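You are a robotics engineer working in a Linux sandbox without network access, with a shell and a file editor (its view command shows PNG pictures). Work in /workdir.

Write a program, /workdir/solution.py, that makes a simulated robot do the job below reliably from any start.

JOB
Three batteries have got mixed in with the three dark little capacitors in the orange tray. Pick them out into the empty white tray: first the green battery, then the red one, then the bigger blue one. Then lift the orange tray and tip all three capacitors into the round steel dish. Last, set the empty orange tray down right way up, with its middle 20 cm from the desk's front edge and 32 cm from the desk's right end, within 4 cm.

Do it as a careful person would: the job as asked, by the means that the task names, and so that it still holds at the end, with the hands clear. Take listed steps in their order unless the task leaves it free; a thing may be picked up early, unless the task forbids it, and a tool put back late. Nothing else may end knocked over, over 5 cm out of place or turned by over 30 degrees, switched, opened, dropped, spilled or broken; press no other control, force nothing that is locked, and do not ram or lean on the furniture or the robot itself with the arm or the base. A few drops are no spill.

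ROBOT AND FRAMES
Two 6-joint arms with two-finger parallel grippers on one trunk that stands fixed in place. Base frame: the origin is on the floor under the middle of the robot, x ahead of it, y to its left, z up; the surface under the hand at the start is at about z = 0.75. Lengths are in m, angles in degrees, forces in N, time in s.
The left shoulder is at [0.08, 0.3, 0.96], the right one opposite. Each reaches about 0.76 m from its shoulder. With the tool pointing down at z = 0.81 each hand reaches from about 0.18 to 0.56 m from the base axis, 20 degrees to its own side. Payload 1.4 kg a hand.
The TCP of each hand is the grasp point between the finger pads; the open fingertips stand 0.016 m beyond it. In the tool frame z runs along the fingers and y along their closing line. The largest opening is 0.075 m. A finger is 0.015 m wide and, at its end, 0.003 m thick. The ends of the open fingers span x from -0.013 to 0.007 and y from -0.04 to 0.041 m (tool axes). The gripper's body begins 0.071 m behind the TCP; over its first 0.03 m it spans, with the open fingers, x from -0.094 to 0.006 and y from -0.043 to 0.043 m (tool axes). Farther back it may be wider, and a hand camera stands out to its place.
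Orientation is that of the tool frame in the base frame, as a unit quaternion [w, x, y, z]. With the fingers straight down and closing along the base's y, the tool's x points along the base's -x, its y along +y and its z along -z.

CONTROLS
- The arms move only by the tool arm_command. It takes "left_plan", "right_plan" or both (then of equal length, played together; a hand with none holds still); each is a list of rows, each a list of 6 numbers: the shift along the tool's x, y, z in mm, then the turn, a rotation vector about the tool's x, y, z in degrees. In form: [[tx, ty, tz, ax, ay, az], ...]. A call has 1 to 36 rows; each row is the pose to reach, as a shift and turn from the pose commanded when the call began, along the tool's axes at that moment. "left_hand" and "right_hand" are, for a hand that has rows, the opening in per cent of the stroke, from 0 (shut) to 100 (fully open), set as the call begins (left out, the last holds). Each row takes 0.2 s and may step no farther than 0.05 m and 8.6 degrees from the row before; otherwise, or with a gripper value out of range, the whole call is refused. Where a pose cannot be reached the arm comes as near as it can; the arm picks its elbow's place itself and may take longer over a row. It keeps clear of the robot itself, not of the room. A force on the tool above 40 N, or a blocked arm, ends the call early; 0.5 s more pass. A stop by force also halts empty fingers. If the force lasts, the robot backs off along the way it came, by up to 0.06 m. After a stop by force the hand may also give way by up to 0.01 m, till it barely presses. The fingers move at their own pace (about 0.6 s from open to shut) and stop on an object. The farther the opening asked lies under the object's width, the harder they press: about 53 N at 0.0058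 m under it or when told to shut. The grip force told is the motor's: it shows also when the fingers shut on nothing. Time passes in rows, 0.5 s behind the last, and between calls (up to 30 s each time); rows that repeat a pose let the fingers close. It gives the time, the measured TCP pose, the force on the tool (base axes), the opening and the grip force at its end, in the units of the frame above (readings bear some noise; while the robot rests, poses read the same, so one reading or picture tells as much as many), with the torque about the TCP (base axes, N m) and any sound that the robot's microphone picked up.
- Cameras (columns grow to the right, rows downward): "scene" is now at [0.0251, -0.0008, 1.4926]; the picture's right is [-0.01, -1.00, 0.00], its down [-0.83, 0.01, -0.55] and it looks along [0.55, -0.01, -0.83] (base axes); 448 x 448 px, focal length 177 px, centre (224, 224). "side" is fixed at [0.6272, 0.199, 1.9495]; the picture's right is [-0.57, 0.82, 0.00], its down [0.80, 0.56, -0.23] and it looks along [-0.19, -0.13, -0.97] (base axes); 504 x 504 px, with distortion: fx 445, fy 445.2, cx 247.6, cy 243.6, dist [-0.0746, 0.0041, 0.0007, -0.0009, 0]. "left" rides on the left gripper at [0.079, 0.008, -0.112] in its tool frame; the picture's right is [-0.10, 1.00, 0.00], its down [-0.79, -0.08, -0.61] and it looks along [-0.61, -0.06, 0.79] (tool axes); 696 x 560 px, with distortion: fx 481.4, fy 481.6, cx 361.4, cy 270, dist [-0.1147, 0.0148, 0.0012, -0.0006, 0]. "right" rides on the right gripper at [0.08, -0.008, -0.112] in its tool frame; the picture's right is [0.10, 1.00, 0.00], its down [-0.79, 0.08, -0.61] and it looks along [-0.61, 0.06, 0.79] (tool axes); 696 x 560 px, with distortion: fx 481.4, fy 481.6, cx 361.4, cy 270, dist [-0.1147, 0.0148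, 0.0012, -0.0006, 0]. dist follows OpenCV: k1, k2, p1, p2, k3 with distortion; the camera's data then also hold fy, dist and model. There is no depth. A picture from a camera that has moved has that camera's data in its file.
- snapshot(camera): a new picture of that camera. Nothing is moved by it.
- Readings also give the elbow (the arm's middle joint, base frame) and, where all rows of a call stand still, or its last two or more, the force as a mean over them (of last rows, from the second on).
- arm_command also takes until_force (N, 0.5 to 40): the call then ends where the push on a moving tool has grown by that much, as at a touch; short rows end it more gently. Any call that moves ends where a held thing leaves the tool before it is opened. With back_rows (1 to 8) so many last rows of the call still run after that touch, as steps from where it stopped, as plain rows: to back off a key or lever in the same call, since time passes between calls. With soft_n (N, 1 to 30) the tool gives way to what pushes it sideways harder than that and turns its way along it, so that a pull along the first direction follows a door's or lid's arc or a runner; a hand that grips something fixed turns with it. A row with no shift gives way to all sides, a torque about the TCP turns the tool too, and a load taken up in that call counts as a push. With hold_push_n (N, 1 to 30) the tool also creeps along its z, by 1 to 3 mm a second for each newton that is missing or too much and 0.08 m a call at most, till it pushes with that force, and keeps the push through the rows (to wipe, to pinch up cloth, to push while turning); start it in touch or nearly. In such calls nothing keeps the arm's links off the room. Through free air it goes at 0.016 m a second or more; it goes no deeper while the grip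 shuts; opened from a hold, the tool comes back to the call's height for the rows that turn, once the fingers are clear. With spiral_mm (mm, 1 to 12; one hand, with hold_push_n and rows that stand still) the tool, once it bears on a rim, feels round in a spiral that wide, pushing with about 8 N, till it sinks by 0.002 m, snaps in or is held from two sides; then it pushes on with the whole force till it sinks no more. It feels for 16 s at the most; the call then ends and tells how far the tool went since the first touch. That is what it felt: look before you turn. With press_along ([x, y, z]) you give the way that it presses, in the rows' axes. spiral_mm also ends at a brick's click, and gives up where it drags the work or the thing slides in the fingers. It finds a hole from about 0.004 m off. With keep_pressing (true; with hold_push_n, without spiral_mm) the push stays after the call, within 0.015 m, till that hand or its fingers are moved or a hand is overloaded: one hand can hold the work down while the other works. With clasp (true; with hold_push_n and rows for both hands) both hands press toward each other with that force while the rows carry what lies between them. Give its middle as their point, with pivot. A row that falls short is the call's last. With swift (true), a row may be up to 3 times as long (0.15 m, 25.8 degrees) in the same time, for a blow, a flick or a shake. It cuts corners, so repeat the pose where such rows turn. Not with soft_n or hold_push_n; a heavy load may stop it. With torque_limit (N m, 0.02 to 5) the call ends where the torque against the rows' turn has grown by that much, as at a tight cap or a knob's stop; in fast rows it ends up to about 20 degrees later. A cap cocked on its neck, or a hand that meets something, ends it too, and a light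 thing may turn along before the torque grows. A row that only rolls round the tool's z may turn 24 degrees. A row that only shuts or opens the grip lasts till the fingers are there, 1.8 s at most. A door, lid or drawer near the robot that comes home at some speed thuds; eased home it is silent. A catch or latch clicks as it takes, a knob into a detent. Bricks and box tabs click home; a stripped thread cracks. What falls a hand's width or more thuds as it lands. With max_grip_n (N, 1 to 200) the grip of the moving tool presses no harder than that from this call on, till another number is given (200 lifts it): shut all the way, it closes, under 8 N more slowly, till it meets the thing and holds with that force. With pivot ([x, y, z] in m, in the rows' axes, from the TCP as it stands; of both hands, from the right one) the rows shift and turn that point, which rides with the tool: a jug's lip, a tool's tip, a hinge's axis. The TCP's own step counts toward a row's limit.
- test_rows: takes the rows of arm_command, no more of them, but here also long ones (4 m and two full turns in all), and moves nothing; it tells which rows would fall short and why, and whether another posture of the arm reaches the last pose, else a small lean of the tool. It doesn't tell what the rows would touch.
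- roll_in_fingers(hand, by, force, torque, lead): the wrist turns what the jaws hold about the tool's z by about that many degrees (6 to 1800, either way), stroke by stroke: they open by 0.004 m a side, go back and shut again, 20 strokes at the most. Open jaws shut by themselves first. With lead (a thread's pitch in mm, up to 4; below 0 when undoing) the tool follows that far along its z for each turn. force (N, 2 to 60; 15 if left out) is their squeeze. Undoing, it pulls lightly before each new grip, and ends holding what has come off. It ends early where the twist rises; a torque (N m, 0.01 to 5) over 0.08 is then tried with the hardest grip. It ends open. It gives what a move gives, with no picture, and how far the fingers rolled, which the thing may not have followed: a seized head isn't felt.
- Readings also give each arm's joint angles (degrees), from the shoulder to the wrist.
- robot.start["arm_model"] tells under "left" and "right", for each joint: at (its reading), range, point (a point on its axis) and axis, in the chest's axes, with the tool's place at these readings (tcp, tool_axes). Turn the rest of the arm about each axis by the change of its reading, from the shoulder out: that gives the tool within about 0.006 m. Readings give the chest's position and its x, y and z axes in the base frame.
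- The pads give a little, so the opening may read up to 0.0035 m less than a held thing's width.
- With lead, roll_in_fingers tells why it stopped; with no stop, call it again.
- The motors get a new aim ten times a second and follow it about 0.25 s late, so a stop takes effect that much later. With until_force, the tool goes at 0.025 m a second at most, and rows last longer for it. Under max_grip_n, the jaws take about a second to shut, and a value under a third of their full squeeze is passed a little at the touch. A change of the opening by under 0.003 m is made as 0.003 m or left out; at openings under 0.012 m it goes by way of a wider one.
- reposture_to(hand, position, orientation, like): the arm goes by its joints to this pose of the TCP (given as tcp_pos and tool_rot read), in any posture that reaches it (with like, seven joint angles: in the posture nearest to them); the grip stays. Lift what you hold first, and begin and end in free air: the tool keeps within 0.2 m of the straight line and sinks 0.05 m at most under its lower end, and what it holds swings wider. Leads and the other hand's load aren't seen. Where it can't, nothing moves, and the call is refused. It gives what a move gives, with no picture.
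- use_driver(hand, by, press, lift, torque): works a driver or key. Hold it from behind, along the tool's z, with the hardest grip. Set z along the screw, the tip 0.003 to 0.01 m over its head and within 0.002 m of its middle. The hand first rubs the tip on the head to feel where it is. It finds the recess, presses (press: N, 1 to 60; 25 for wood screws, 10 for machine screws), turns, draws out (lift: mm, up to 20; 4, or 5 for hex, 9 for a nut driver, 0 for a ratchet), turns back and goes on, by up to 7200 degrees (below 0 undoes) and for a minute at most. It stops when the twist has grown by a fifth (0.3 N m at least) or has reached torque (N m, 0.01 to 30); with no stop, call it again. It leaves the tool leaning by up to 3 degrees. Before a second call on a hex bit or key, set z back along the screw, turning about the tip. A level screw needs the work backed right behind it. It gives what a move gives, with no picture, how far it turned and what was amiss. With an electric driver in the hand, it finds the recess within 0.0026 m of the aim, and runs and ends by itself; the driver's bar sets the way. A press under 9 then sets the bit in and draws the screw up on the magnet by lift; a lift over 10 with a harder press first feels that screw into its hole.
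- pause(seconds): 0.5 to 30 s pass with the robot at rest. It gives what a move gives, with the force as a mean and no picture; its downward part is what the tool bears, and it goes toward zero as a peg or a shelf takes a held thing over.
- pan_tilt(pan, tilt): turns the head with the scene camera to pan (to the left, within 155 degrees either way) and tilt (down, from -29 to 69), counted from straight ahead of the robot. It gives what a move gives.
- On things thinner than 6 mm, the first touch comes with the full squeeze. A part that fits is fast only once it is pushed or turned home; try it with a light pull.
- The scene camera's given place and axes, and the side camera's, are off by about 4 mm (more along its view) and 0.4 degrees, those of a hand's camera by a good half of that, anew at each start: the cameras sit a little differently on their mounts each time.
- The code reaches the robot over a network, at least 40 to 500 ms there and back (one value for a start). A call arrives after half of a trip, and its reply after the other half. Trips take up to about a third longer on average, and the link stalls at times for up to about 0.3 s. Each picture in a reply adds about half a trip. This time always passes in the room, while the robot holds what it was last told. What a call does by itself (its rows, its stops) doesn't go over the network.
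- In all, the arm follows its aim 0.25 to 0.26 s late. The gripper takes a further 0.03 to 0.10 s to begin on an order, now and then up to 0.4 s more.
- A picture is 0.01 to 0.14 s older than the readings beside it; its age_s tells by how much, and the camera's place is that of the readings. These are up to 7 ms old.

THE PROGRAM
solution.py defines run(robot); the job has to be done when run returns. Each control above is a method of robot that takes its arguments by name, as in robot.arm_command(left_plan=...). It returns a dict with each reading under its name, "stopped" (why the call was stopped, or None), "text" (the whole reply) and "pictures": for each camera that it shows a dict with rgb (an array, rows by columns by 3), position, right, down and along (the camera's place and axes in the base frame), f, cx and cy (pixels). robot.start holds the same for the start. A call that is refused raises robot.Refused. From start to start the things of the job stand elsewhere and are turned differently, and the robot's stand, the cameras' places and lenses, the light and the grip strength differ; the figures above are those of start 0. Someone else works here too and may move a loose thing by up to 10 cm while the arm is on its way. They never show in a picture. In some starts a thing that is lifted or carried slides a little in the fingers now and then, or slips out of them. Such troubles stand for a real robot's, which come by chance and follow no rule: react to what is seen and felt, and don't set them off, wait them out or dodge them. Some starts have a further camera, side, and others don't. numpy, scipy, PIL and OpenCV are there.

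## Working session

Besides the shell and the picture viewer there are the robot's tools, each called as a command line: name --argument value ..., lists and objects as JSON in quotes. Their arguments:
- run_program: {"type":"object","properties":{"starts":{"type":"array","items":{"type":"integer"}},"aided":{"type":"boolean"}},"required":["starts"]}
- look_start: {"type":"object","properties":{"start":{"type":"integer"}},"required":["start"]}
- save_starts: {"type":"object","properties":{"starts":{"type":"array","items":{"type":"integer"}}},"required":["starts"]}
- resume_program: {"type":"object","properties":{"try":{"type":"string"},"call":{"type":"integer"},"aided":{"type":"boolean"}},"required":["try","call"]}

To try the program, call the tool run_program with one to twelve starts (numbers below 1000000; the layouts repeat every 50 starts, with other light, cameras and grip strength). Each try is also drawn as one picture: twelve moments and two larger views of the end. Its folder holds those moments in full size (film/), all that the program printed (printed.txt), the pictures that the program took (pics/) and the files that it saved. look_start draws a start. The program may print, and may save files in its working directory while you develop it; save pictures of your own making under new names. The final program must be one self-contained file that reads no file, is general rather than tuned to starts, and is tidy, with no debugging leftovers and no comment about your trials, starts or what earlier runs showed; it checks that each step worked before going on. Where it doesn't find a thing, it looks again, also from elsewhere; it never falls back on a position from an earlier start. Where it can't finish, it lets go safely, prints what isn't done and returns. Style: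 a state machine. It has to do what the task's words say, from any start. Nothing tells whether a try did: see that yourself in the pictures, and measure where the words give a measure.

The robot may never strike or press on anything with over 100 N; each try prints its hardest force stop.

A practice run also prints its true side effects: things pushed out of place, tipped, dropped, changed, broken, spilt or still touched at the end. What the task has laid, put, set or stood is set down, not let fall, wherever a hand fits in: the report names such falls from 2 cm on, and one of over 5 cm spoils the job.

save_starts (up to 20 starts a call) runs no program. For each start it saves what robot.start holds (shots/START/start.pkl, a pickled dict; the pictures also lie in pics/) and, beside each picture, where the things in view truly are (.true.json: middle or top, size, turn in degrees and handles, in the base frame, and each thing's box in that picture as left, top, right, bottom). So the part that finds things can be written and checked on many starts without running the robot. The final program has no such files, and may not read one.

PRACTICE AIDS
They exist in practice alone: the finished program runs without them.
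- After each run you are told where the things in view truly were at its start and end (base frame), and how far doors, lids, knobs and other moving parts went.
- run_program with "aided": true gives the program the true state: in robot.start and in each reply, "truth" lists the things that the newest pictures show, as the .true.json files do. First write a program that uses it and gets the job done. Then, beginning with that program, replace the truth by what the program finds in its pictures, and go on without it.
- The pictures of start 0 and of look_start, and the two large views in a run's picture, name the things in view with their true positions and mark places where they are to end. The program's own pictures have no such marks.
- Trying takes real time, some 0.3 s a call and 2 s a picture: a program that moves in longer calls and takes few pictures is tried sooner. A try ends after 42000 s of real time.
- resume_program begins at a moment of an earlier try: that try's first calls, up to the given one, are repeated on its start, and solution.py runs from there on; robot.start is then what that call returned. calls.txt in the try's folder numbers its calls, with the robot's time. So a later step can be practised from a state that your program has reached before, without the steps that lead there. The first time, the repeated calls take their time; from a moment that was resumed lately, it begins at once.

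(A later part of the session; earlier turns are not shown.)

```bash
cd /workdir; ls; ls src dev runs; wc -l src/*.py; cat src/p1_geometry.py
```

```text
dev
pics
runs
shots
solution.py
src
start0
dev:
base.py
cam.py
fing.py
kin.py
lib.py
m1.png
m2.png
m3.png
mont.py
pL.txt
pR.txt
pours.py
pours2.py
shapefit.py
summ.py
t_pour.py
t_scene.py
tv.py

runs:
004_start0
005_start12
005_start46
005_start5
005_start6

src:
p1_geometry.py
p2_vision.py
p3_things.py
p4_kin.py
p5_plan.py
  130 src/p1_geometry.py
  215 src/p2_vision.py
  136 src/p3_things.py
   85 src/p4_kin.py
   55 src/p5_plan.py
  621 total
"""Sort three batteries out of the orange tray, tip its capacitors into the steel dish, put the tray away.

The head camera finds the desk and gives rough places. Close up, the known shapes of the trays and of the
dish are fitted to the hand camera's picture, which also tells how far the hand is off its readings.
The left hand moves the batteries and pours; the right hand takes the tray on to its place.
Lengths are in metres, angles in degrees, poses are 4 x 4 matrices.
"""
import itertools
from dataclasses import dataclass

import cv2
import numpy as np
from scipy import ndimage
from scipy.optimize import least_squares
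from scipy.spatial.transform import Rotation

DESK_Z = 0.75
GOAL_FROM_FRONT, GOAL_FROM_RIGHT = 0.20, 0.32


class Trouble(Exception):
    """A step cannot be done."""


# ---------------------------------------------------------------- geometry

inv = np.linalg.inv
norm = np.linalg.norm


def turn(vector):
    """The rotation matrix of a rotation vector in degrees."""
    return cv2.Rodrigues(np.radians(np.asarray(vector, float)))[0]


def turn_vector(matrix):
    return Rotation.from_matrix(matrix[:3, :3]).as_rotvec(degrees=True)


def pose(position=(0, 0, 0), rotation=None):
    result = np.eye(4)
    result[:3, 3] = position
    if rotation is not None:
        result[:3, :3] = rotation
    return result


def on_desk(x, y, yaw):
    return pose((x, y, DESK_Z), turn((0, 0, yaw)))


def hand_pose(position, yaw, lean):
    """Fingers down and leaning towards yaw; at yaw 0 they close along y and the camera is behind them."""
    return pose(position, turn((0, 0, yaw)) @ turn((0, 180 - lean, 0)))


def shifted(frame, x=0.0, y=0.0, z=0.0):
    return pose((x, y, z)) @ frame


def apply(frame, points):
    return np.asarray(points) @ frame[:3, :3].T + frame[:3, 3]


def yaw_of(frame):
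    return bearing(frame[:3, 0])


def bearing(vector):
    return np.degrees(np.arctan2(vector[1], vector[0]))


def heading(yaw):
    return np.array([np.cos(np.radians(yaw)), np.sin(np.radians(yaw)), 0.0])


def wrap(angle, period=360.0):
    return (angle + period / 2) % period - period / 2


def between(start, end, step, sweep):
    """Poses along the straight way from start to end, no farther apart than step and sweep."""
    shift = end[:3, 3] - start[:3, 3]
    spin = turn_vector(start[:3, :3].T @ end[:3, :3])
    count = max(1, int(np.ceil(max(norm(shift) / step, norm(spin) / sweep))))
    return [pose(start[:3, 3] + shift * part, start[:3, :3] @ turn(spin * part))
            for part in np.arange(1, count + 1) / count]


@dataclass(frozen=True)
class Vessel:
    """A tray or dish: a rounded rectangle with a wall. Its frame lies on the desk under its middle."""
    name: str
    half_x: float
    half_y: float
    height: float
    corner: float
    coloured_from: float  # below this height its outer wall mirrors the desk

    def ring(self, z, inset=0.0):
        angles = np.radians(np.linspace(0, 90, 4 if self.corner < 0.02 else 9))
        points = []
        for quarter, (sx, sy) in enumerate(((1, 1), (-1, 1), (-1, -1), (1, -1))):
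            for angle in angles[:-1 if self.corner == self.half_x else None] + quarter * np.pi / 2:
                points.append((sx * (self.half_x - self.corner) + (self.corner - inset) * np.cos(angle),
                               sy * (self.half_y - self.corner) + (self.corner - inset) * np.sin(angle), z))
        return np.array(points)

    def gap(self, points):
        """How far points of its own frame lie outside its wall, seen from above; negative inside."""
        over = np.abs(np.asarray(points)[..., :2]) - (self.half_x - self.corner, self.half_y - self.corner)
        return norm(np.maximum(over, 0), axis=-1) + np.minimum(over.max(-1), 0) - self.corner


ORANGE = Vessel("orange tray", 0.055, 0.080, 0.020, 0.008, 0.0015)
WHITE = Vessel("white tray", 0.065, 0.075, 0.016, 0.008, 0.012)
DISH = Vessel("steel dish", 0.075, 0.075, 0.042, 0.075, 0.041)
TRAY_FLOOR, TRAY_WALL = 0.004, 0.003


@dataclass(frozen=True)
class Battery:
    name: str
    length: float
    diameter: float
    sleeve: float


BATTERIES = (Battery("green", 0.044, 0.0105, 0.036), Battery("red", 0.044, 0.0105, 0.036),
             Battery("blue", 0.050, 0.0145, 0.037))
```

```bash
cd /workdir; cat src/p2_vision.py
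```

```text
# ---------------------------------------------------------------- pictures

FINGER_PARTS = (  # convex parts of a finger in the tool frame, y counted outward from its pad
    np.array([(0.006, 0, 0.016), (0.006, 0.003, 0.016), (0.007, 0.006, -0.008), (0.007, 0, -0.008),
              (-0.010, 0, 0.016), (-0.025, 0, -0.008)]),
    np.array([(0.007, 0, -0.008), (0.007, 0.006, -0.008), (0.012, 0.024, -0.058), (0.012, 0.024, -0.072),
              (-0.025, 0, -0.008), (-0.085, 0, -0.071), (-0.020, 0.024, -0.080)]))
GRIPPER_FACE = np.array([(x, y, z) for y in np.linspace(-0.06, 0.06, 7) for x, z in ((-0.015, -0.068), (0.006, -0.1))])


class View:
    """A picture with its camera, and its colours measured against the desk's wood."""

    def __init__(self, picture, tool=None, opening=0.0):
        self.rgb = np.asarray(picture["rgb"])
        self.focal = picture["f"]
        self.matrix = np.array([[picture["f"], 0, picture["cx"]],
                                [0, picture.get("fy", picture["f"]), picture["cy"]], [0, 0, 1]], float)
        self.dist = np.array(picture.get("dist", np.zeros(5)), float)
        axes = np.array([picture["right"], picture["down"], picture["along"]], float).T
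        self.camera = pose(picture["position"], Rotation.from_matrix(axes).as_matrix())
        self.tool = tool
        self.free = np.ones(self.rgb.shape[:2], bool) if tool is None else ~self.gripper_mask(opening)

        image = cv2.GaussianBlur(self.rgb.astype(np.float32), (0, 0), 0.4 if tool is None else 1.0)
        logs = np.log(image + 4)
        red, blue = logs[..., 0] - logs[..., 1], logs[..., 2] - logs[..., 1]
        self.glare = image[..., 0] > 247
        wood = (image[..., 1] > 70) & ~self.glare & self.free & (abs(red - 0.1) < 0.18) & (abs(blue + 0.31) < 0.13)
        if tool is None:
            wood &= image[..., 1] > 120
        tones = [np.median(v[wood]) for v in (red, blue, image[..., 1])] if wood.sum() > 300 else (0.11, -0.3, 160)
        self.red, self.blue, self.light = red - tones[0], blue - tones[1], image[..., 1] / tones[2]
        self.wood = self.free & (self.light > 0.17) & (abs(self.red) < 0.2) & (abs(self.blue + 0.03) < 0.2)

    def gripper_mask(self, opening):
        parts = [(part + (0, opening / 2, 0)) * (1, side, 1) for part in FINGER_PARTS for side in (1, -1)]
        mask = np.zeros(self.rgb.shape[:2], np.uint8)
        for part in parts + [GRIPPER_FACE]:
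            cv2.fillConvexPoly(mask, cv2.convexHull(self.project(apply(self.tool, part)).astype(np.int32)), 1)
        return grown(mask, 10)

    def project(self, points):
        local = apply(inv(self.camera), points)
        flat = local[..., :2] / np.maximum(local[..., 2:], 1e-3)
        square = np.minimum((flat ** 2).sum(-1, keepdims=True), 1.5)
        flat = flat * (1 + self.dist[0] * square + self.dist[1] * square ** 2)
        return np.clip(flat * self.matrix.diagonal()[:2] + self.matrix[:2, 2], -2e4, 2e4)

    def rays(self, pixels):
        flat = cv2.undistortPoints(np.asarray(pixels, float).reshape(-1, 1, 2), self.matrix, self.dist)[:, 0]
        rays = np.c_[flat, np.ones(len(flat))] @ self.camera[:3, :3].T
        return rays / norm(rays, axis=1, keepdims=True)

    def on_plane(self, pixels, frame, z):
        """Where the pixels' rays meet the height z of a frame, in that frame."""
        eye = apply(inv(frame), self.camera[:3, 3])
        rays = self.rays(pixels) @ frame[:3, :3]
        return eye + rays * ((z - eye[2]) / np.minimum(rays[:, 2:], -1e-3))

    def sample(self, image, pixels):
        """The image's values at the pixels; 0 outside the picture."""
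        pixels = np.asarray(pixels)
        return ndimage.map_coordinates(image, (pixels[..., 1], pixels[..., 0]), order=0, mode="constant")

    def region(self, points):
        """The mask of the convex hull of points in space."""
        mask = np.zeros(self.free.shape, np.uint8)
        cv2.fillConvexPoly(mask, cv2.convexHull(self.project(points).round().astype(np.int32)), 1)
        return mask > 0

    def colour_of(self, vessel):
        if vessel is ORANGE:
            return self.free & (self.red > 0.22) & (self.blue < 0.25) & (self.light > 0.04)
        grey = self.free & (self.blue > 0.17) & (self.blue < 0.5) & (abs(self.red + 0.1) < 0.17) & ~self.wood
        if vessel is WHITE:
            return grey & (self.light > 0.17) & ~self.glare
        if self.tool is None:
            grey |= (self.light < 0.5) & (self.red < 0.1)
        return grey & (self.light > 0.05)


def disc(radius):
    return cv2.getStructuringElement(cv2.MORPH_ELLIPSE, (2 * radius + 1, 2 * radius + 1))


def grown(mask, radius):
    return cv2.dilate(mask.astype(np.uint8), disc(radius)) > 0


def opened(mask, radius):
    return cv2.morphologyEx(mask.astype(np.uint8), cv2.MORPH_OPEN, disc(radius)) > 0


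def blobs(mask, least):
    """The masks of the connected parts with at least so many pixels, largest first."""
    count, labels, stats, _ = cv2.connectedComponentsWithStats(mask.astype(np.uint8), connectivity=4)
    order = sorted(range(1, count), key=lambda label: -stats[label, cv2.CC_STAT_AREA])
    return [labels == label for label in order if stats[label, cv2.CC_STAT_AREA] >= least]


def pixels_of(mask, most=2000):
    pixels = np.argwhere(mask)[:, ::-1].astype(float)
    return pixels[::1 + len(pixels) // most]


def outline_on_wood(view, blob):
    """The points of a blob's outline that have the desk behind them."""
    contour = max(cv2.findContours(blob.astype(np.uint8), cv2.RETR_EXTERNAL, cv2.CHAIN_APPROX_NONE)[0], key=len)
    points = contour[:, 0].astype(float)
    along = np.roll(points, -3, 0) - np.roll(points, 3, 0)
    outward = along[:, ::-1] * (-1, 1) / np.maximum(norm(along, axis=1, keepdims=True), 1e-6)
    reach = 2 if view.tool is None else 4
    keep = view.sample(view.wood, points + reach * outward) & view.sample(view.free, points + 2 * outward)
    points = (points + 0.5 * outward)[keep]
    return points[::1 + len(points) // 250]


# ---------------------------------------------------------------- finding the trays and the dish

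@dataclass
class Sighting:
    """A vessel in one view. drift takes poses on the level desk to what the arm's readings call them."""
    level: np.ndarray
    drift: np.ndarray
    score: float
    doubt: float

    @property
    def frame(self):
        return self.drift @ self.level


def drift_about(point, tilt_x, tilt_y, rise):
    rotation = turn((tilt_x, tilt_y, 0))
    return pose(point - rotation @ point + (0, 0, rise), rotation)


def silhouette_points(vessel):
    return np.vstack([vessel.ring(vessel.coloured_from), vessel.ring(vessel.height - 0.0008)])


def off_silhouette(points, frame, eye, rays):
    """The angle by which each ray passes outside the silhouette of a convex shape."""
    eye, rays = apply(inv(frame), eye), rays @ frame[:3, :3]
    spokes = points - eye
    flat = spokes[:, :2] / np.maximum(-spokes[:, 2:], 1e-3)
    hull = spokes[cv2.convexHull(flat.astype(np.float32), returnPoints=False)[:, 0]]
    normals = np.cross(hull, np.roll(hull, -1, 0))
    normals /= np.maximum(norm(normals, axis=1, keepdims=True), 1e-12)
    return (rays @ normals.T).max(1)


def fit_vessel(view, vessel, blob, expected):
    """Fits the vessel's place and the hand's tilt and height errors (expected beforehand) to a blob's outline."""
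    outline = outline_on_wood(view, blob)
    if len(outline) < 25:
        return None
    rays, eye, points = view.rays(outline), view.camera[:3, 3], silhouette_points(vessel)
    by_hand = view.tool is not None
    pivot = view.tool[:3, 3] if by_hand else eye
    spread = np.array((2.0, 2.0, 0.005) if by_hand else (0.01, 0.01, 1e-4))
    flat = view.on_plane(pixels_of(blob), drift_about(pivot, *expected), DESK_Z + vessel.height / 2)[:, :2]
    (x, y), _, yaw = cv2.minAreaRect(flat.astype(np.float32))
    noise = 1.5 if by_hand else 0.9
    weight = min(1.0, np.sqrt(40 / len(rays)))

    def misses(values):
        frame = drift_about(pivot, *values[3:]) @ on_desk(*values[:3])
        return off_silhouette(points, frame, eye, rays) * view.focal / noise

    def residuals(values, softness):
        miss = misses(values)
        robust = np.sign(miss) * softness * np.sqrt(np.log1p((miss / softness) ** 2))
        return np.r_[weight * robust, (values[3:] - expected) / spread,
                     (values[:3] - (x, y, yaw)) / (0.2, 0.2, 1000)]

    def solve(values, softness):
        return least_squares(residuals, values, args=(softness,), x_scale=(0.01, 0.01, 3, 2, 2, 0.005),
                             method="lm", max_nfev=150, xtol=1e-4, ftol=1e-4)

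    turns = (0,) if vessel is DISH else (0, 90)
    best = min((solve(solve(np.r_[x, y, yaw + extra, expected], 8.0).x, 1.0) for extra in turns),
               key=lambda result: result.cost)
    level, drift = on_desk(*best.x[:3]), drift_about(pivot, *best.x[3:])
    shape = view.region(apply(drift @ level, points)) & view.free
    filled = ndimage.binary_fill_holes(blob)
    score = min((abs(misses(best.x)) < 2).mean(), (shape & filled).sum() / max(shape.sum(), 1))
    if (abs(best.x[3:] - expected) > (9, 9, 0.025)).any():
        score = 0.0
    variance = inv(best.jac.T @ best.jac + 1e-9 * np.eye(6)).diagonal()
    return Sighting(level, drift, score, np.sqrt(variance[0] + variance[1]))


def find_vessel(view, vessel, near=None, within=0.2, expected=(0.0, 0.0, 0.0)):
    """The best sighting of the vessel on the desk, if there is one; near is where it is thought to be."""
    expected = np.asarray(expected, float)
    mask = opened(view.colour_of(vessel), 1)
    area = 4 * vessel.half_x * vessel.half_y
    found = []
    for blob in blobs(mask, 150 if view.tool is None else 2500)[:12]:
        flat = view.on_plane(pixels_of(blob), np.eye(4), DESK_Z + vessel.height)[:, :2]
        if not 0.25 * area < cv2.contourArea(cv2.convexHull(flat.astype(np.float32))) < 3 * area:
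            continue
        if near is not None and norm(flat.mean(0) - near[:2]) > within:
            continue
        dim, bright = np.percentile(view.light[blob], (15, 85))
        if view.tool is None and vessel is not ORANGE and (bright > 1.8 * dim) != (vessel is DISH):
            continue
        sighting = fit_vessel(view, vessel, blob, expected)
        if sighting and sighting.score > 0.6 and sighting.doubt < 0.012:
            found.append(sighting)
    return max(found, key=lambda sighting: sighting.score, default=None)
```

```bash
cd /workdir; cat src/p3_things.py src/p4_kin.py src/p5_plan.py
```

```text
# ---------------------------------------------------------------- finding the small things and the desk

def battery_colour(view, battery):
    if battery.name == "green":
        mask = (view.red < -0.3) & (view.blue < 0.25)
    elif battery.name == "red":
        mask = (view.red > 0.45) & (view.red + view.blue > 0.68) & (abs(view.blue - 0.1) < 0.3)
    else:
        mask = (view.blue > 0.55) & (view.red < 0.1)
    return opened(mask & (view.light > 0.05), 1)


def spot_shape(points):
    """The middle, bearing, length and width of flat points."""
    hull = cv2.convexHull((points[:, :2] * 1000).astype(np.float32))
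    moments = cv2.moments(hull)
    if moments["m00"] < 1:
        return points[0, :2], 0.0, 0.0, 0.0
    yaw = np.degrees(np.arctan2(2 * moments["mu11"], moments["mu20"] - moments["mu02"])) / 2
    length, width = np.ptp(points[:, :2] @ turn((0, 0, yaw))[:2, :2], axis=0)
    return np.array((moments["m10"], moments["m01"])) / moments["m00"] / 1000, yaw, length, width


def find_battery(view, battery, drift, room):
    """The level frame under the lying battery, with x along it, or None."""
    mask = cv2.morphologyEx((battery_colour(view, battery) & view.free).astype(np.uint8), cv2.MORPH_CLOSE, disc(3))
    found = []
    for blob in blobs(mask, 80)[:8]:
        pixels, floor = pixels_of(blob), DESK_Z
        for _ in range(2):
            middle, yaw, length, width = spot_shape(view.on_plane(pixels, drift, floor + battery.diameter / 2))
            floor = room.floor_at(middle)
        fits = 0.024 < length < 0.06 and 0.5 < width / battery.diameter < 2.2 and length > 1.35 * width
        if fits and room.in_work_area(middle):
            found.append((abs(length - battery.sleeve), pose((*middle, floor), turn((0, 0, yaw)))))
    return min(found, key=lambda entry: entry[0])[1] if found else None


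MAP_X, MAP_Y, MAP_CELL = 0.1, -0.9, 0.004
MAP_POINTS = np.stack(np.meshgrid(MAP_X + MAP_CELL * np.arange(280), MAP_Y + MAP_CELL * np.arange(450), DESK_Z,
                                  indexing="ij"), -1)[:, :, 0]


def from_above(view, image):
    """An image of the view, spread out over the map of the desk's plane."""
    pixels = view.project(MAP_POINTS).astype(np.float32)
    return cv2.remap(image.astype(np.float32), pixels[..., 0], pixels[..., 1], cv2.INTER_LINEAR)


def straightest_line(along, across, slopes):
    """The slope and offset of the line that most of the points lie on, and how many do."""
    def support(slope):
        offsets = across - slope * along
        close = abs(offsets[:, None] - offsets) < 0.005
        best = close[close.sum(1).argmax()]
        return best.sum(), -offsets[best].std(), slope, offsets[best].mean()
    count, _, slope, offset = max(support(slope) for slope in slopes)
    return slope, offset, count


def find_desk(view):
    """The frame at the desk's front right corner: x goes inward, y along the front edge. Or None."""
    bright = (from_above(view, view.light) > 0.6) & (from_above(view, view.wood | view.glare) > 0.5)
    tops = blobs(opened(bright, 1), 10000)
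    if not tops:
        return None
    top = tops[0]
    columns = np.flatnonzero(top.sum(0) > 20)[15:200]
    front = MAP_X + MAP_CELL * (top[:, columns].argmax(0) - 0.5)
    slope, offset, on_front = straightest_line(MAP_Y + MAP_CELL * columns, front, np.arange(-0.4, 0.4, 0.005))
    frame = on_desk(offset, 0, -np.degrees(np.arctan(slope)))
    rows = np.flatnonzero(top.sum(1) > 20)[5:130]
    ends = apply(inv(frame), MAP_POINTS[rows, top[rows].argmax(1)])
    ends = ends[ends[:, 1] < np.percentile(ends[:, 1], 10) + 0.015]
    if on_front < 50 or len(ends) < 30:
        return None
    return frame @ pose((0, np.median(ends[:, 1]) - MAP_CELL / 2, 0))


class Room:
    """What is known of the desk and of what stands on it."""
    WORK_DEPTH = 0.31
    CLUTTER_HEIGHT = 0.03

    def __init__(self, view, desk):
        self.desk = desk
        self.places = {}
        behind = apply(inv(desk), MAP_POINTS)[..., 0] > 0.24
        taken = behind & (from_above(view, view.wood | view.glare) < 0.5)
        for vessel in (ORANGE, WHITE, DISH):
            sighting = find_vessel(view, vessel)
            if sighting and self.in_work_area(sighting.level[:2, 3]):
                self.places[vessel] = sighting.level
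                shape = view.region(apply(sighting.level, np.vstack([vessel.ring(0), vessel.ring(vessel.height)])))
                taken &= from_above(view, grown(shape, 3)) < 0.5
        dark = opened(behind & (from_above(view, view.light) < 0.25), 10)
        dark &= apply(inv(desk), MAP_POINTS)[..., 1] > 0.1
        self.to_clutter = ndimage.distance_transform_edt(~opened(taken, 1)) * MAP_CELL
        self.to_tall = ndimage.distance_transform_edt(~dark) * MAP_CELL if dark.any() else np.ones(dark.shape)

    @property
    def goal(self):
        return self.desk @ pose((GOAL_FROM_FRONT, GOAL_FROM_RIGHT, 0))

    def in_work_area(self, place):
        depth, along, _ = apply(inv(self.desk), (place[0], place[1], DESK_Z))
        return 0 < depth < self.WORK_DEPTH and 0.1 < along < 1.25

    def holder_of(self, place):
        """The vessel that a place lies in, or None."""
        for vessel, frame in self.places.items():
            if vessel.gap(apply(inv(frame), (place[0], place[1], DESK_Z))) < 0:
                return vessel
        return None

    def floor_at(self, place):
        return DESK_Z + (TRAY_FLOOR if self.holder_of(place) else 0.0)

    def clearance(self, points, ignore=(), desk=True):
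        """The distance of points from the desk and the things on it."""
        height = points[..., 2] - DESK_Z
        cells = np.moveaxis((points[..., :2] - (MAP_X, MAP_Y)) / MAP_CELL, -1, 0)

        def beside_and_over(beside, over):
            return np.hypot(np.maximum(beside, 0), np.maximum(over, 0)) + np.minimum(np.maximum(beside, over), 0)

        gaps = [ndimage.map_coordinates(self.to_tall, cells, order=0, mode="nearest"),
                beside_and_over(ndimage.map_coordinates(self.to_clutter, cells, order=0, mode="nearest"),
                                height - self.CLUTTER_HEIGHT)]
        if desk:
            gaps.append(beside_and_over(-apply(inv(self.desk), points)[..., 0], height))
        gaps += [beside_and_over(vessel.gap(apply(inv(frame), points)), height - vessel.height)
                 for vessel, frame in self.places.items() if vessel not in ignore]
        return np.min(gaps, axis=0)


# ---------------------------------------------------------------- the arms

HAND_BALLS = np.array(  # x, y, z and radius in the tool frame: camera, gripper body and wrist
    [(0.082, 0, -0.115, 0.022), (0.04, 0, -0.125, 0.012)]
    + [(x, y, -0.081, 0.010) for x in (-0.086, -0.044, -0.002) for y in (-0.04, 0, 0.04)]
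    + [(-0.044, 0, -0.12, 0.045), (-0.044, 0, -0.17, 0.04), (-0.1, 0, -0.167, 0.035), (-0.044, 0, -0.24, 0.045)])
TIP_BALLS = np.array([(0, y, z, r) for y in (-0.018, 0.018) for z, r in ((0.008, 0.008), (-0.03, 0.02))])


class Linkage:
    """An arm's kinematics. Its joints: swing, shoulder, elbow, wrist pitch, wrist yaw, roll."""

    def __init__(self, start, side):
        model = start["arm_model"][side]
        points = np.array(model["point"]) @ np.array(start["chest axes"]) + start["chest position"]
        tcp = np.array(model["tcp"]) @ np.array(start["chest axes"]) + start["chest position"]
        tool = np.array(model["tool_axes"]) @ np.array(start["chest axes"])
        self.foot = np.array((*points[0, :2], points[1, 2]))
        self.shoulder_offset = norm(points[1] - self.foot)
        self.upper, self.fore = norm(points[3] - points[1]), norm(points[4] - points[3])
        cross = points[6] + tool[2] * ((points[5] - points[6]) @ tool[2])
        self.wrist = norm(cross - points[4])
        self.cross = tool @ (cross - tcp)
        bend = np.arccos((points[3] - points[1]) @ (points[4] - points[3]) / self.upper / self.fore)
        self.elbow_zero = model["at"][3] - np.degrees(bend)
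        ranges = np.array(model["range"], float)
        self.limits = np.array([(-100, 100), ranges[1], (self.elbow_zero + 15, ranges[3, 1]), ranges[4],
                                ranges[5] - ranges[5].mean(), ranges[6]])

    def joints(self, tools):
        """The joint angles for tool poses; out of reach, the elbow's falls under its limit."""
        x, z = tools[..., :3, 0], tools[..., :3, 2]
        cross = tools[..., :3, 3] + tools[..., :3, :3] @ self.cross - self.foot
        swing = np.arctan2(cross[..., 1], cross[..., 0])
        sideways = np.stack([-np.sin(swing), np.cos(swing), 0 * swing], -1)
        outward = z[..., 0] * np.cos(swing) + z[..., 1] * np.sin(swing)
        pitch = np.arctan2(-outward, -z[..., 2]) + np.pi
        link = np.stack([np.sin(pitch) * np.cos(swing), np.sin(pitch) * np.sin(swing), np.cos(pitch)], -1)
        unrolled = np.cross(sideways, link)
        roll = np.arctan2((x * np.cross(z, unrolled)).sum(-1), (x * unrolled).sum(-1))
        out = norm(cross[..., :2], axis=-1) - self.shoulder_offset - self.wrist * np.sin(pitch)
        up = cross[..., 2] - self.wrist * np.cos(pitch)
        cosine = (out ** 2 + up ** 2 - self.upper ** 2 - self.fore ** 2) / (2 * self.upper * self.fore)
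        bend = np.arccos(np.clip(cosine, -1, 1)) - np.maximum(cosine - 1, 0)
        shoulder = np.arctan2(out, up) - np.arctan2(self.fore * np.sin(bend), self.upper + self.fore * np.cos(bend))
        yaw = np.arcsin(np.clip((z * sideways).sum(-1), -1, 1))
        angles = np.degrees(np.stack([swing, shoulder, bend, pitch - shoulder - bend, yaw, roll], -1))
        return angles + (0, 0, self.elbow_zero, -self.elbow_zero, 0, 0)

    def tool(self, joints):
        swing, shoulder, elbow, pitch, yaw, roll = joints
        frame = pose(self.foot, turn((0, 0, swing))) @ pose((self.shoulder_offset, 0, 0))
        for angle, length in ((shoulder, self.upper), (elbow - self.elbow_zero, self.fore),
                              (pitch + self.elbow_zero, self.wrist)):
            frame = frame @ pose(rotation=turn((0, angle, 0))) @ pose((0, 0, length))
        return frame @ pose(rotation=turn((-yaw, 0, 0)) @ turn((0, 0, roll))) @ pose(-self.cross)

    def margin(self, tools):
        """How many degrees the tightest joint has left."""
        joints = self.joints(tools)
        return np.minimum(joints - self.limits[:, 0], self.limits[:, 1] - joints).min(-1)


def balls_at(tools, balls):
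    return np.swapaxes(tools[..., :3, :3] @ balls[:, :3].T + tools[..., :3, 3:], -1, -2)


def room_for(room, tools, balls=HAND_BALLS, **options):
    """The clearance of the balls at each tool pose."""
    return (room.clearance(balls_at(tools, balls), **options) - balls[:, 3]).min(-1)


def ease(linkage, room, tools):
    """How comfortable tool poses are: 1 is ample for both joints and clearance, under 0 is impossible."""
    return np.minimum(linkage.margin(tools) / 12, room_for(room, tools) / 0.02)


def grip_pose(point, yaw, lean):
    """The hand with its fingertips standing on a point."""
    tool = hand_pose((0, 0, 0), yaw, lean)
    lowest = apply(tool, ((0.006, 0, 0.016), (-0.010, 0, 0.016)))[:, 2].min()
    middle = apply(tool, (-0.002, 0, 0.012))
    return shifted(tool, point[0] - middle[0], point[1] - middle[1], point[2] - lowest)


# ---------------------------------------------------------------- planning with the tray

TRAY_BALLS = np.array([(x, y, z, 0.0) for x in np.linspace(-1, 1, 5) * ORANGE.half_x
                       for y in np.linspace(-1, 1, 7) * ORANGE.half_y for z in (0, ORANGE.height)])
POUR_ANGLES = np.arange(0, 131, 10.0)
POUR_YAWS = np.arange(0, 360, 7.5)


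def wall_grips(leans, shares=(-0.45, 0.0, 0.45)):
    """Poses in the tray's frame in which the fingers pinch one of its walls."""
    grips = []
    for yaw, side, share, lean in itertools.product((0, 90, 180, 270), (1, -1), shares, leans):
        along, across = (ORANGE.half_x, ORANGE.half_y)[::1 if yaw % 180 == 0 else -1]
        point = heading(yaw) * share * along + heading(yaw + 90) * side * (across - TRAY_WALL / 2)
        grips.append(grip_pose((*point[:2], TRAY_FLOOR), yaw, lean))
    return np.array(grips)


def tipped_trays(dish, corner, slant):
    """Tray poses by angle and yaw that pour over a corner, slant degrees away from over the short wall."""
    lip = np.array((corner[0] * (ORANGE.half_x - 0.005), corner[1] * (ORANGE.half_y - 0.005), ORANGE.height))
    way = np.array((corner[0] * np.sin(np.radians(slant)), corner[1] * np.cos(np.radians(slant)), 0))
    upright = turn((0, 0, -bearing(way)))
    toward_middle = np.clip(-(upright @ lip)[1], -0.02, 0.02)
    trays = []
    for angle in POUR_ANGLES:
        rotation = turn((0, angle, 0)) @ upright
        lowest = (TRAY_BALLS[:, :3] @ rotation.T)[:, 2].min() - (rotation @ lip)[2]
        gap = np.interp(angle, (60, 100), (0.022, 0.008))
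        place = (np.interp(angle, (60, 120), (-0.005, -0.02)), -toward_middle, DISH.height + gap - lowest)
        trays.append(pose(place - rotation @ lip, rotation))
    return np.array([on_desk(*dish[:2], yaw) for yaw in POUR_YAWS])[None] @ np.array(trays)[:, None]


def plan_pour(linkage, room, grip, corner, slant):
    """The easiest way to tip the tray, as its worth and the tray's poses from level to the steepest."""
    trays = tipped_trays(room.places[DISH][:2, 3], corner, slant)
    tools = trays @ grip
    comfort = np.minimum(ease(linkage, room, tools), room_for(room, trays, TRAY_BALLS, ignore=(DISH,)) / 0.015)
    cost = np.exp(-3 * np.clip(comfort, -3, 2))
    joints = linkage.joints(tools)
    total, steps = cost[0], []
    for row in range(1, len(cost)):
        travel = abs(joints[row][:, None] - joints[row - 1][None]).max(-1)
        swerve = abs(wrap(POUR_YAWS[:, None] - POUR_YAWS))
        options = total + (travel / 40) ** 4 + swerve * 0.01 + 1e6 * (swerve > 16)
        steps.append(options.argmin(1))
        total = options.min(1) + cost[row]
    columns = [total.argmin()]
    for step in reversed(steps):
        columns.insert(0, step[columns[0]])
    rows = np.arange(len(cost))
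    return comfort[rows, columns], trays[rows, columns]
```

```bash
cd /workdir; cat dev/base.py dev/lib.py dev/cam.py dev/t_pour.py dev/mont.py dev/fing.py
```

```text
import pickle, numpy as np, cv2
from scipy.spatial.transform import Rotation as Rot
np.set_printoptions(precision=4,suppress=True,linewidth=200)
def rotv(v): return Rot.from_rotvec(v).as_matrix()
def rx(a): return rotv([np.radians(a),0,0])
def ry(a): return rotv([0,np.radians(a),0])
def rz(a): return rotv([0,0,np.radians(a)])
def pose(R,p):
    T=np.eye(4);T[:3,:3]=R;T[:3,3]=p;return T
inv=np.linalg.inv
DOWN=np.diag([-1.,1,-1])
def logR(R): return Rot.from_matrix(R).as_rotvec()
class Arm:
    def __init__(s,robot,side):
        s.r,s.side=robot,side; s.last=robot.start; s.cmd=s.read(); s.log=[]
    def read(s):
        w,x,y,z=s.last[s.side+'_tool_rot']
        return pose(Rot.from_quat([x,y,z,w]).as_matrix(),s.last[s.side+'_tcp_pos'])
    def move(s,*Ts,step=0.03,turn=6,hold=1,hand=None,**kw):
        path=[];A=s.cmd
        for T in Ts:
            v=logR(A[:3,:3].T@T[:3,:3]);d=T[:3,3]-A[:3,3]
            n=max(1,int(np.ceil(max(np.linalg.norm(d)/step,np.degrees(np.linalg.norm(v))/turn))))
            path+=[pose(A[:3,:3]@rotv(v*k/n),A[:3,3]+d*k/n) for k in range(1,n+1)];A=T
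        path+=[A]*hold
        while path:
            part,path=path[:36],path[36:]
            rows=[]
            for T in part:
                D=inv(s.cmd)@T; rows.append([*map(float,D[:3,3]*1000),*map(float,np.degrees(logR(D[:3,:3])))])
            a={s.side+'_plan':rows}
            if hand is not None:a[s.side+'_hand']=hand
            s.last=s.r.arm_command(**a,**kw); s.cmd=part[-1]
            if s.last['stopped']: print('STOP',s.last['stopped']);break
        s.report()
        return s.last
    def report(s):
        R=s.read()
        print(s.side,'t',s.last['clock'],'cmd',s.cmd[:3,3],'err mm',(R[:3,3]-s.cmd[:3,3])*1000,'deg',np.degrees(logR(R[:3,:3]@s.cmd[:3,:3].T)).round(1),'F',s.last[s.side+'_wrist_force'],'w',s.last[s.side+'_grip_width'],s.last[s.side+'_grasp_force'],'q',s.last[s.side+'_joint angles'],'pics',list(s.last.get('pictures',{})))
LOG=[]
def snap(robot,cam,tag=''):
    r=robot.snapshot(camera=cam); LOG.append((tag,cam,r)); return r
def dump(): pickle.dump(LOG,open('log.pkl','wb'))
def truth(robot,name):
    return [t for t in robot.start['truth'] if t['name']==name]
import sys,pickle,glob,time
exec(''.join(open(f).read() for f in sorted(glob.glob('/workdir/src/p*.py'))))
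from mont import montage
from fing import tool
from cam import things,start,loadpic
np.set_printoptions(precision=1,suppress=True,linewidth=200)
NM={ORANGE:'capacitor tray',WHITE:'battery tray',DISH:'steel parts dish'}
def true_place(st,ves):
    t=[t for t in things(st) if t['name']==NM[ves]][0]
    return on_desk(*t['centre'][:2],t['yaw']+90*(ves is ORANGE))
def draw(v,sg=()):
    im=v.rgb[...,::-1].copy()
    for ves,fr in sg:
        for z in (0,ves.height): cv2.polylines(im,[(v.project(apply(fr,ves.ring(z)))*16).astype(np.int32)],True,(0,255,0),1,cv2.LINE_AA,4)
    return im
import numpy as np,cv2,pickle,json,glob
def project(pic,P):
    R=np.array([pic['right'],pic['down'],pic['along']]);q=(np.asarray(P)-pic['position'])@R.T
    x,y=q[...,0]/q[...,2],q[...,1]/q[...,2]
    k1,k2,p1,p2,k3=pic.get('dist',[0]*5)
    r=x*x+y*y;g=1+k1*r+k2*r*r+k3*r**3
    return np.stack([pic['f']*(x*g+2*p1*x*y+p2*(r+2*x*x))+pic['cx'],pic.get('fy',pic['f'])*(y*g+p1*(r+2*y*y)+2*p2*x*y)+pic['cy']],-1)
def top(pic,x0,x1,y0,y1,z=.75,res=.002):
    X,Y=np.meshgrid(np.arange(x1,x0,-res),np.arange(y1,y0,-res),indexing='ij')
    uv=project(pic,np.stack([X,Y,X*0+z],-1)).astype(np.float32)
    return cv2.remap(np.ascontiguousarray(pic['rgb'][...,::-1]),uv[...,0],uv[...,1],cv2.INTER_CUBIC)
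def things(i):
    out=[]
    for f in glob.glob(f'/workdir/shots/{i}/pics/*.true.json'):
        for t in json.load(open(f))['things']:
            t.pop('box',None)
            if t not in out: out.append(t)
    return out
def start(i): return pickle.load(open(f'/workdir/shots/{i}/start.pkl','rb'))
def loadpic(f):
    p=json.load(open(f[:-4]+'.json'));p['rgb']=cv2.imread(f)[...,::-1].copy();return p
from lib import *
def true_room(st):
    s=start(st);v=View(s['pictures']['scene']);o=true_place(st,ORANGE)
    room=Room(v,shifted(o,-.17,-.7));room.places={k:true_place(st,k) for k in NM}
    u=apply(inv(room.desk),MAP_POINTS)
    room.to_tall=ndimage.distance_transform_edt(~((u[...,0]>.28)&(u[...,1]>.88)&(u[...,1]<1.16)))*MAP_CELL
    room.to_clutter=ndimage.distance_transform_edt(~(u[...,0]>.31))*MAP_CELL
    return room
if __name__=='__main__':
  L=Linkage(start(0),'left')
  for st in map(int,sys.argv[1:]):
    room=true_room(st);o=room.places.pop(ORANGE)
    G=wall_grips((-30,-25,-20,-10,0,20,30));e=np.minimum(ease(L,room,o@G),L.margin(shifted(o,z=.06)@G)/12)
    res=[];t=time.time()
    for g,ee in zip(G[e>.2],e[e>.2]):
        for c in itertools.product((1,-1),(1,-1)):
            for sl in (20,45,70):
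                cf,tr=plan_pour(L,room,g,c,sl)
                res.append((min(cf[:-1].min(),ee),ee,cf,g,c,sl,tr))
    res.sort(key=lambda r:-r[0]);print(st,(e>.2).sum(),'%.0fs'%(time.time()-t),o[:2,3]*100,room.places[DISH][:2,3]*100)
    for r in res[:3]: print('  ','%.1f'%r[1],r[2],r[3][:3,3]*1e3,'z',r[3][:3,2]*10,r[4],r[5],L.joints(r[6][-2]@r[3]).round())
import sys,cv2,numpy as np
def montage(ims,cols,out,labels=None,scale=1):
    h=max(i.shape[0] for i in ims); w=max(i.shape[1] for i in ims)
    rows=(len(ims)+cols-1)//cols
    M=np.zeros((rows*h,cols*w,3),np.uint8)
    for k,i in enumerate(ims):
        i=i.copy()
        if labels: cv2.putText(i,str(labels[k]),(5,18),0,0.6,(0,255,255),2)
        M[k//cols*h:k//cols*h+i.shape[0],k%cols*w:k%cols*w+i.shape[1]]=i
    if scale!=1: M=cv2.resize(M,None,fx=scale,fy=scale,interpolation=cv2.INTER_AREA if scale<1 else cv2.INTER_CUBIC)
    cv2.imwrite(out,M)
if __name__=='__main__':
    out,cols,scale=sys.argv[1],int(sys.argv[2]),float(sys.argv[3])
    fs=sys.argv[4:]
    montage([cv2.imread(f) for f in fs],cols,out,[f.replace('/pics','').replace('.png','')[-26:] for f in fs],scale)
from cam import *; from mont import montage
from scipy.spatial.transform import Rotation as Rot
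np.set_printoptions(precision=4,suppress=True,linewidth=200)
def tool(r,side):
    w,x,y,z=r[side+'_tool_rot'];T=np.eye(4);T[:3,:3]=Rot.from_quat([x,y,z,w]).as_matrix();T[:3,3]=r[side+'_tcp_pos'];return T
def camT(p):
    T=np.eye(4);T[:3,:3]=np.array([p['right'],p['down'],p['along']]).T;T[:3,3]=p['position'];return T
def ray(p,uv):
    K=np.array([[p['f'],0,p['cx']],[0,p['fy'],p['cy']],[0,0,1]])
    n=cv2.undistortPoints(np.array(uv,float).reshape(-1,1,2),K,np.array(p['dist'],float)).reshape(-1,2);return np.c_[n,np.ones(len(n))]
if __name__=='__main__':
  for side in ('left','right'):
    out=[];Ms=[]
    for i in range(60):
        s=start(i);p=s['pictures'][side];M=np.linalg.inv(tool(s,side))@camT(p);Ms.append(M)
        g=cv2.GaussianBlur(p['rgb'].max(2),(0,0),.8)
        r=[]
        for x0,x1 in ((190,280),(450,540)):
            w=g[165:260,x0:x1];m=w<0.5*(np.median(w[:10])+np.percentile(w,8))
            n,lab=cv2.connectedComponents(m.astype(np.uint8));k=np.bincount(lab[-1][lab[-1]>0]).argmax()
            ys,xs=np.nonzero(lab==k);t=ys.min();r+=[xs[ys<=t+3].mean()+x0,t+165]
        out.append(r)
    out=np.array(out);Ms=np.array(Ms);print(side,np.median(out,0),1.48*np.median(abs(out-np.median(out,0)),0));print(Ms.mean(0),Ms.std(0).max())
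    if side=='right':
        ok=(abs(out-np.median(out,0))<25).all(1);print(ok.sum(),out[ok].std(0),np.std(out[ok,2]-out[ok,0]),np.std(out[ok,3]-out[ok,1]))
    M=Ms.mean(0)
    for uv,y in ((np.median(out,0)[:2],-.039),(np.median(out,0)[2:],.039)):
        d=M[:3,:3]@ray(p,[uv])[0];print('tip',M[:3,3]+d*(y-M[1,3])/d[1], M[:3,3]+d*(0.016-M[2,3])/d[2])
  p=start(0)['pictures']['left'];M=np.linalg.inv(tool(start(0),'left'))@camT(p)
  for a,b in (((199,250),(335,250)),((40,398),(224,387)),((26,429),(220,424))):
    d1,d2=ray(p,[a,b])@M[:3,:3].T
    t=np.linalg.lstsq(np.c_[d1,-d2],[0,-.0375,0],rcond=None)[0];print(M[:3,3]+d2*t[1])
```

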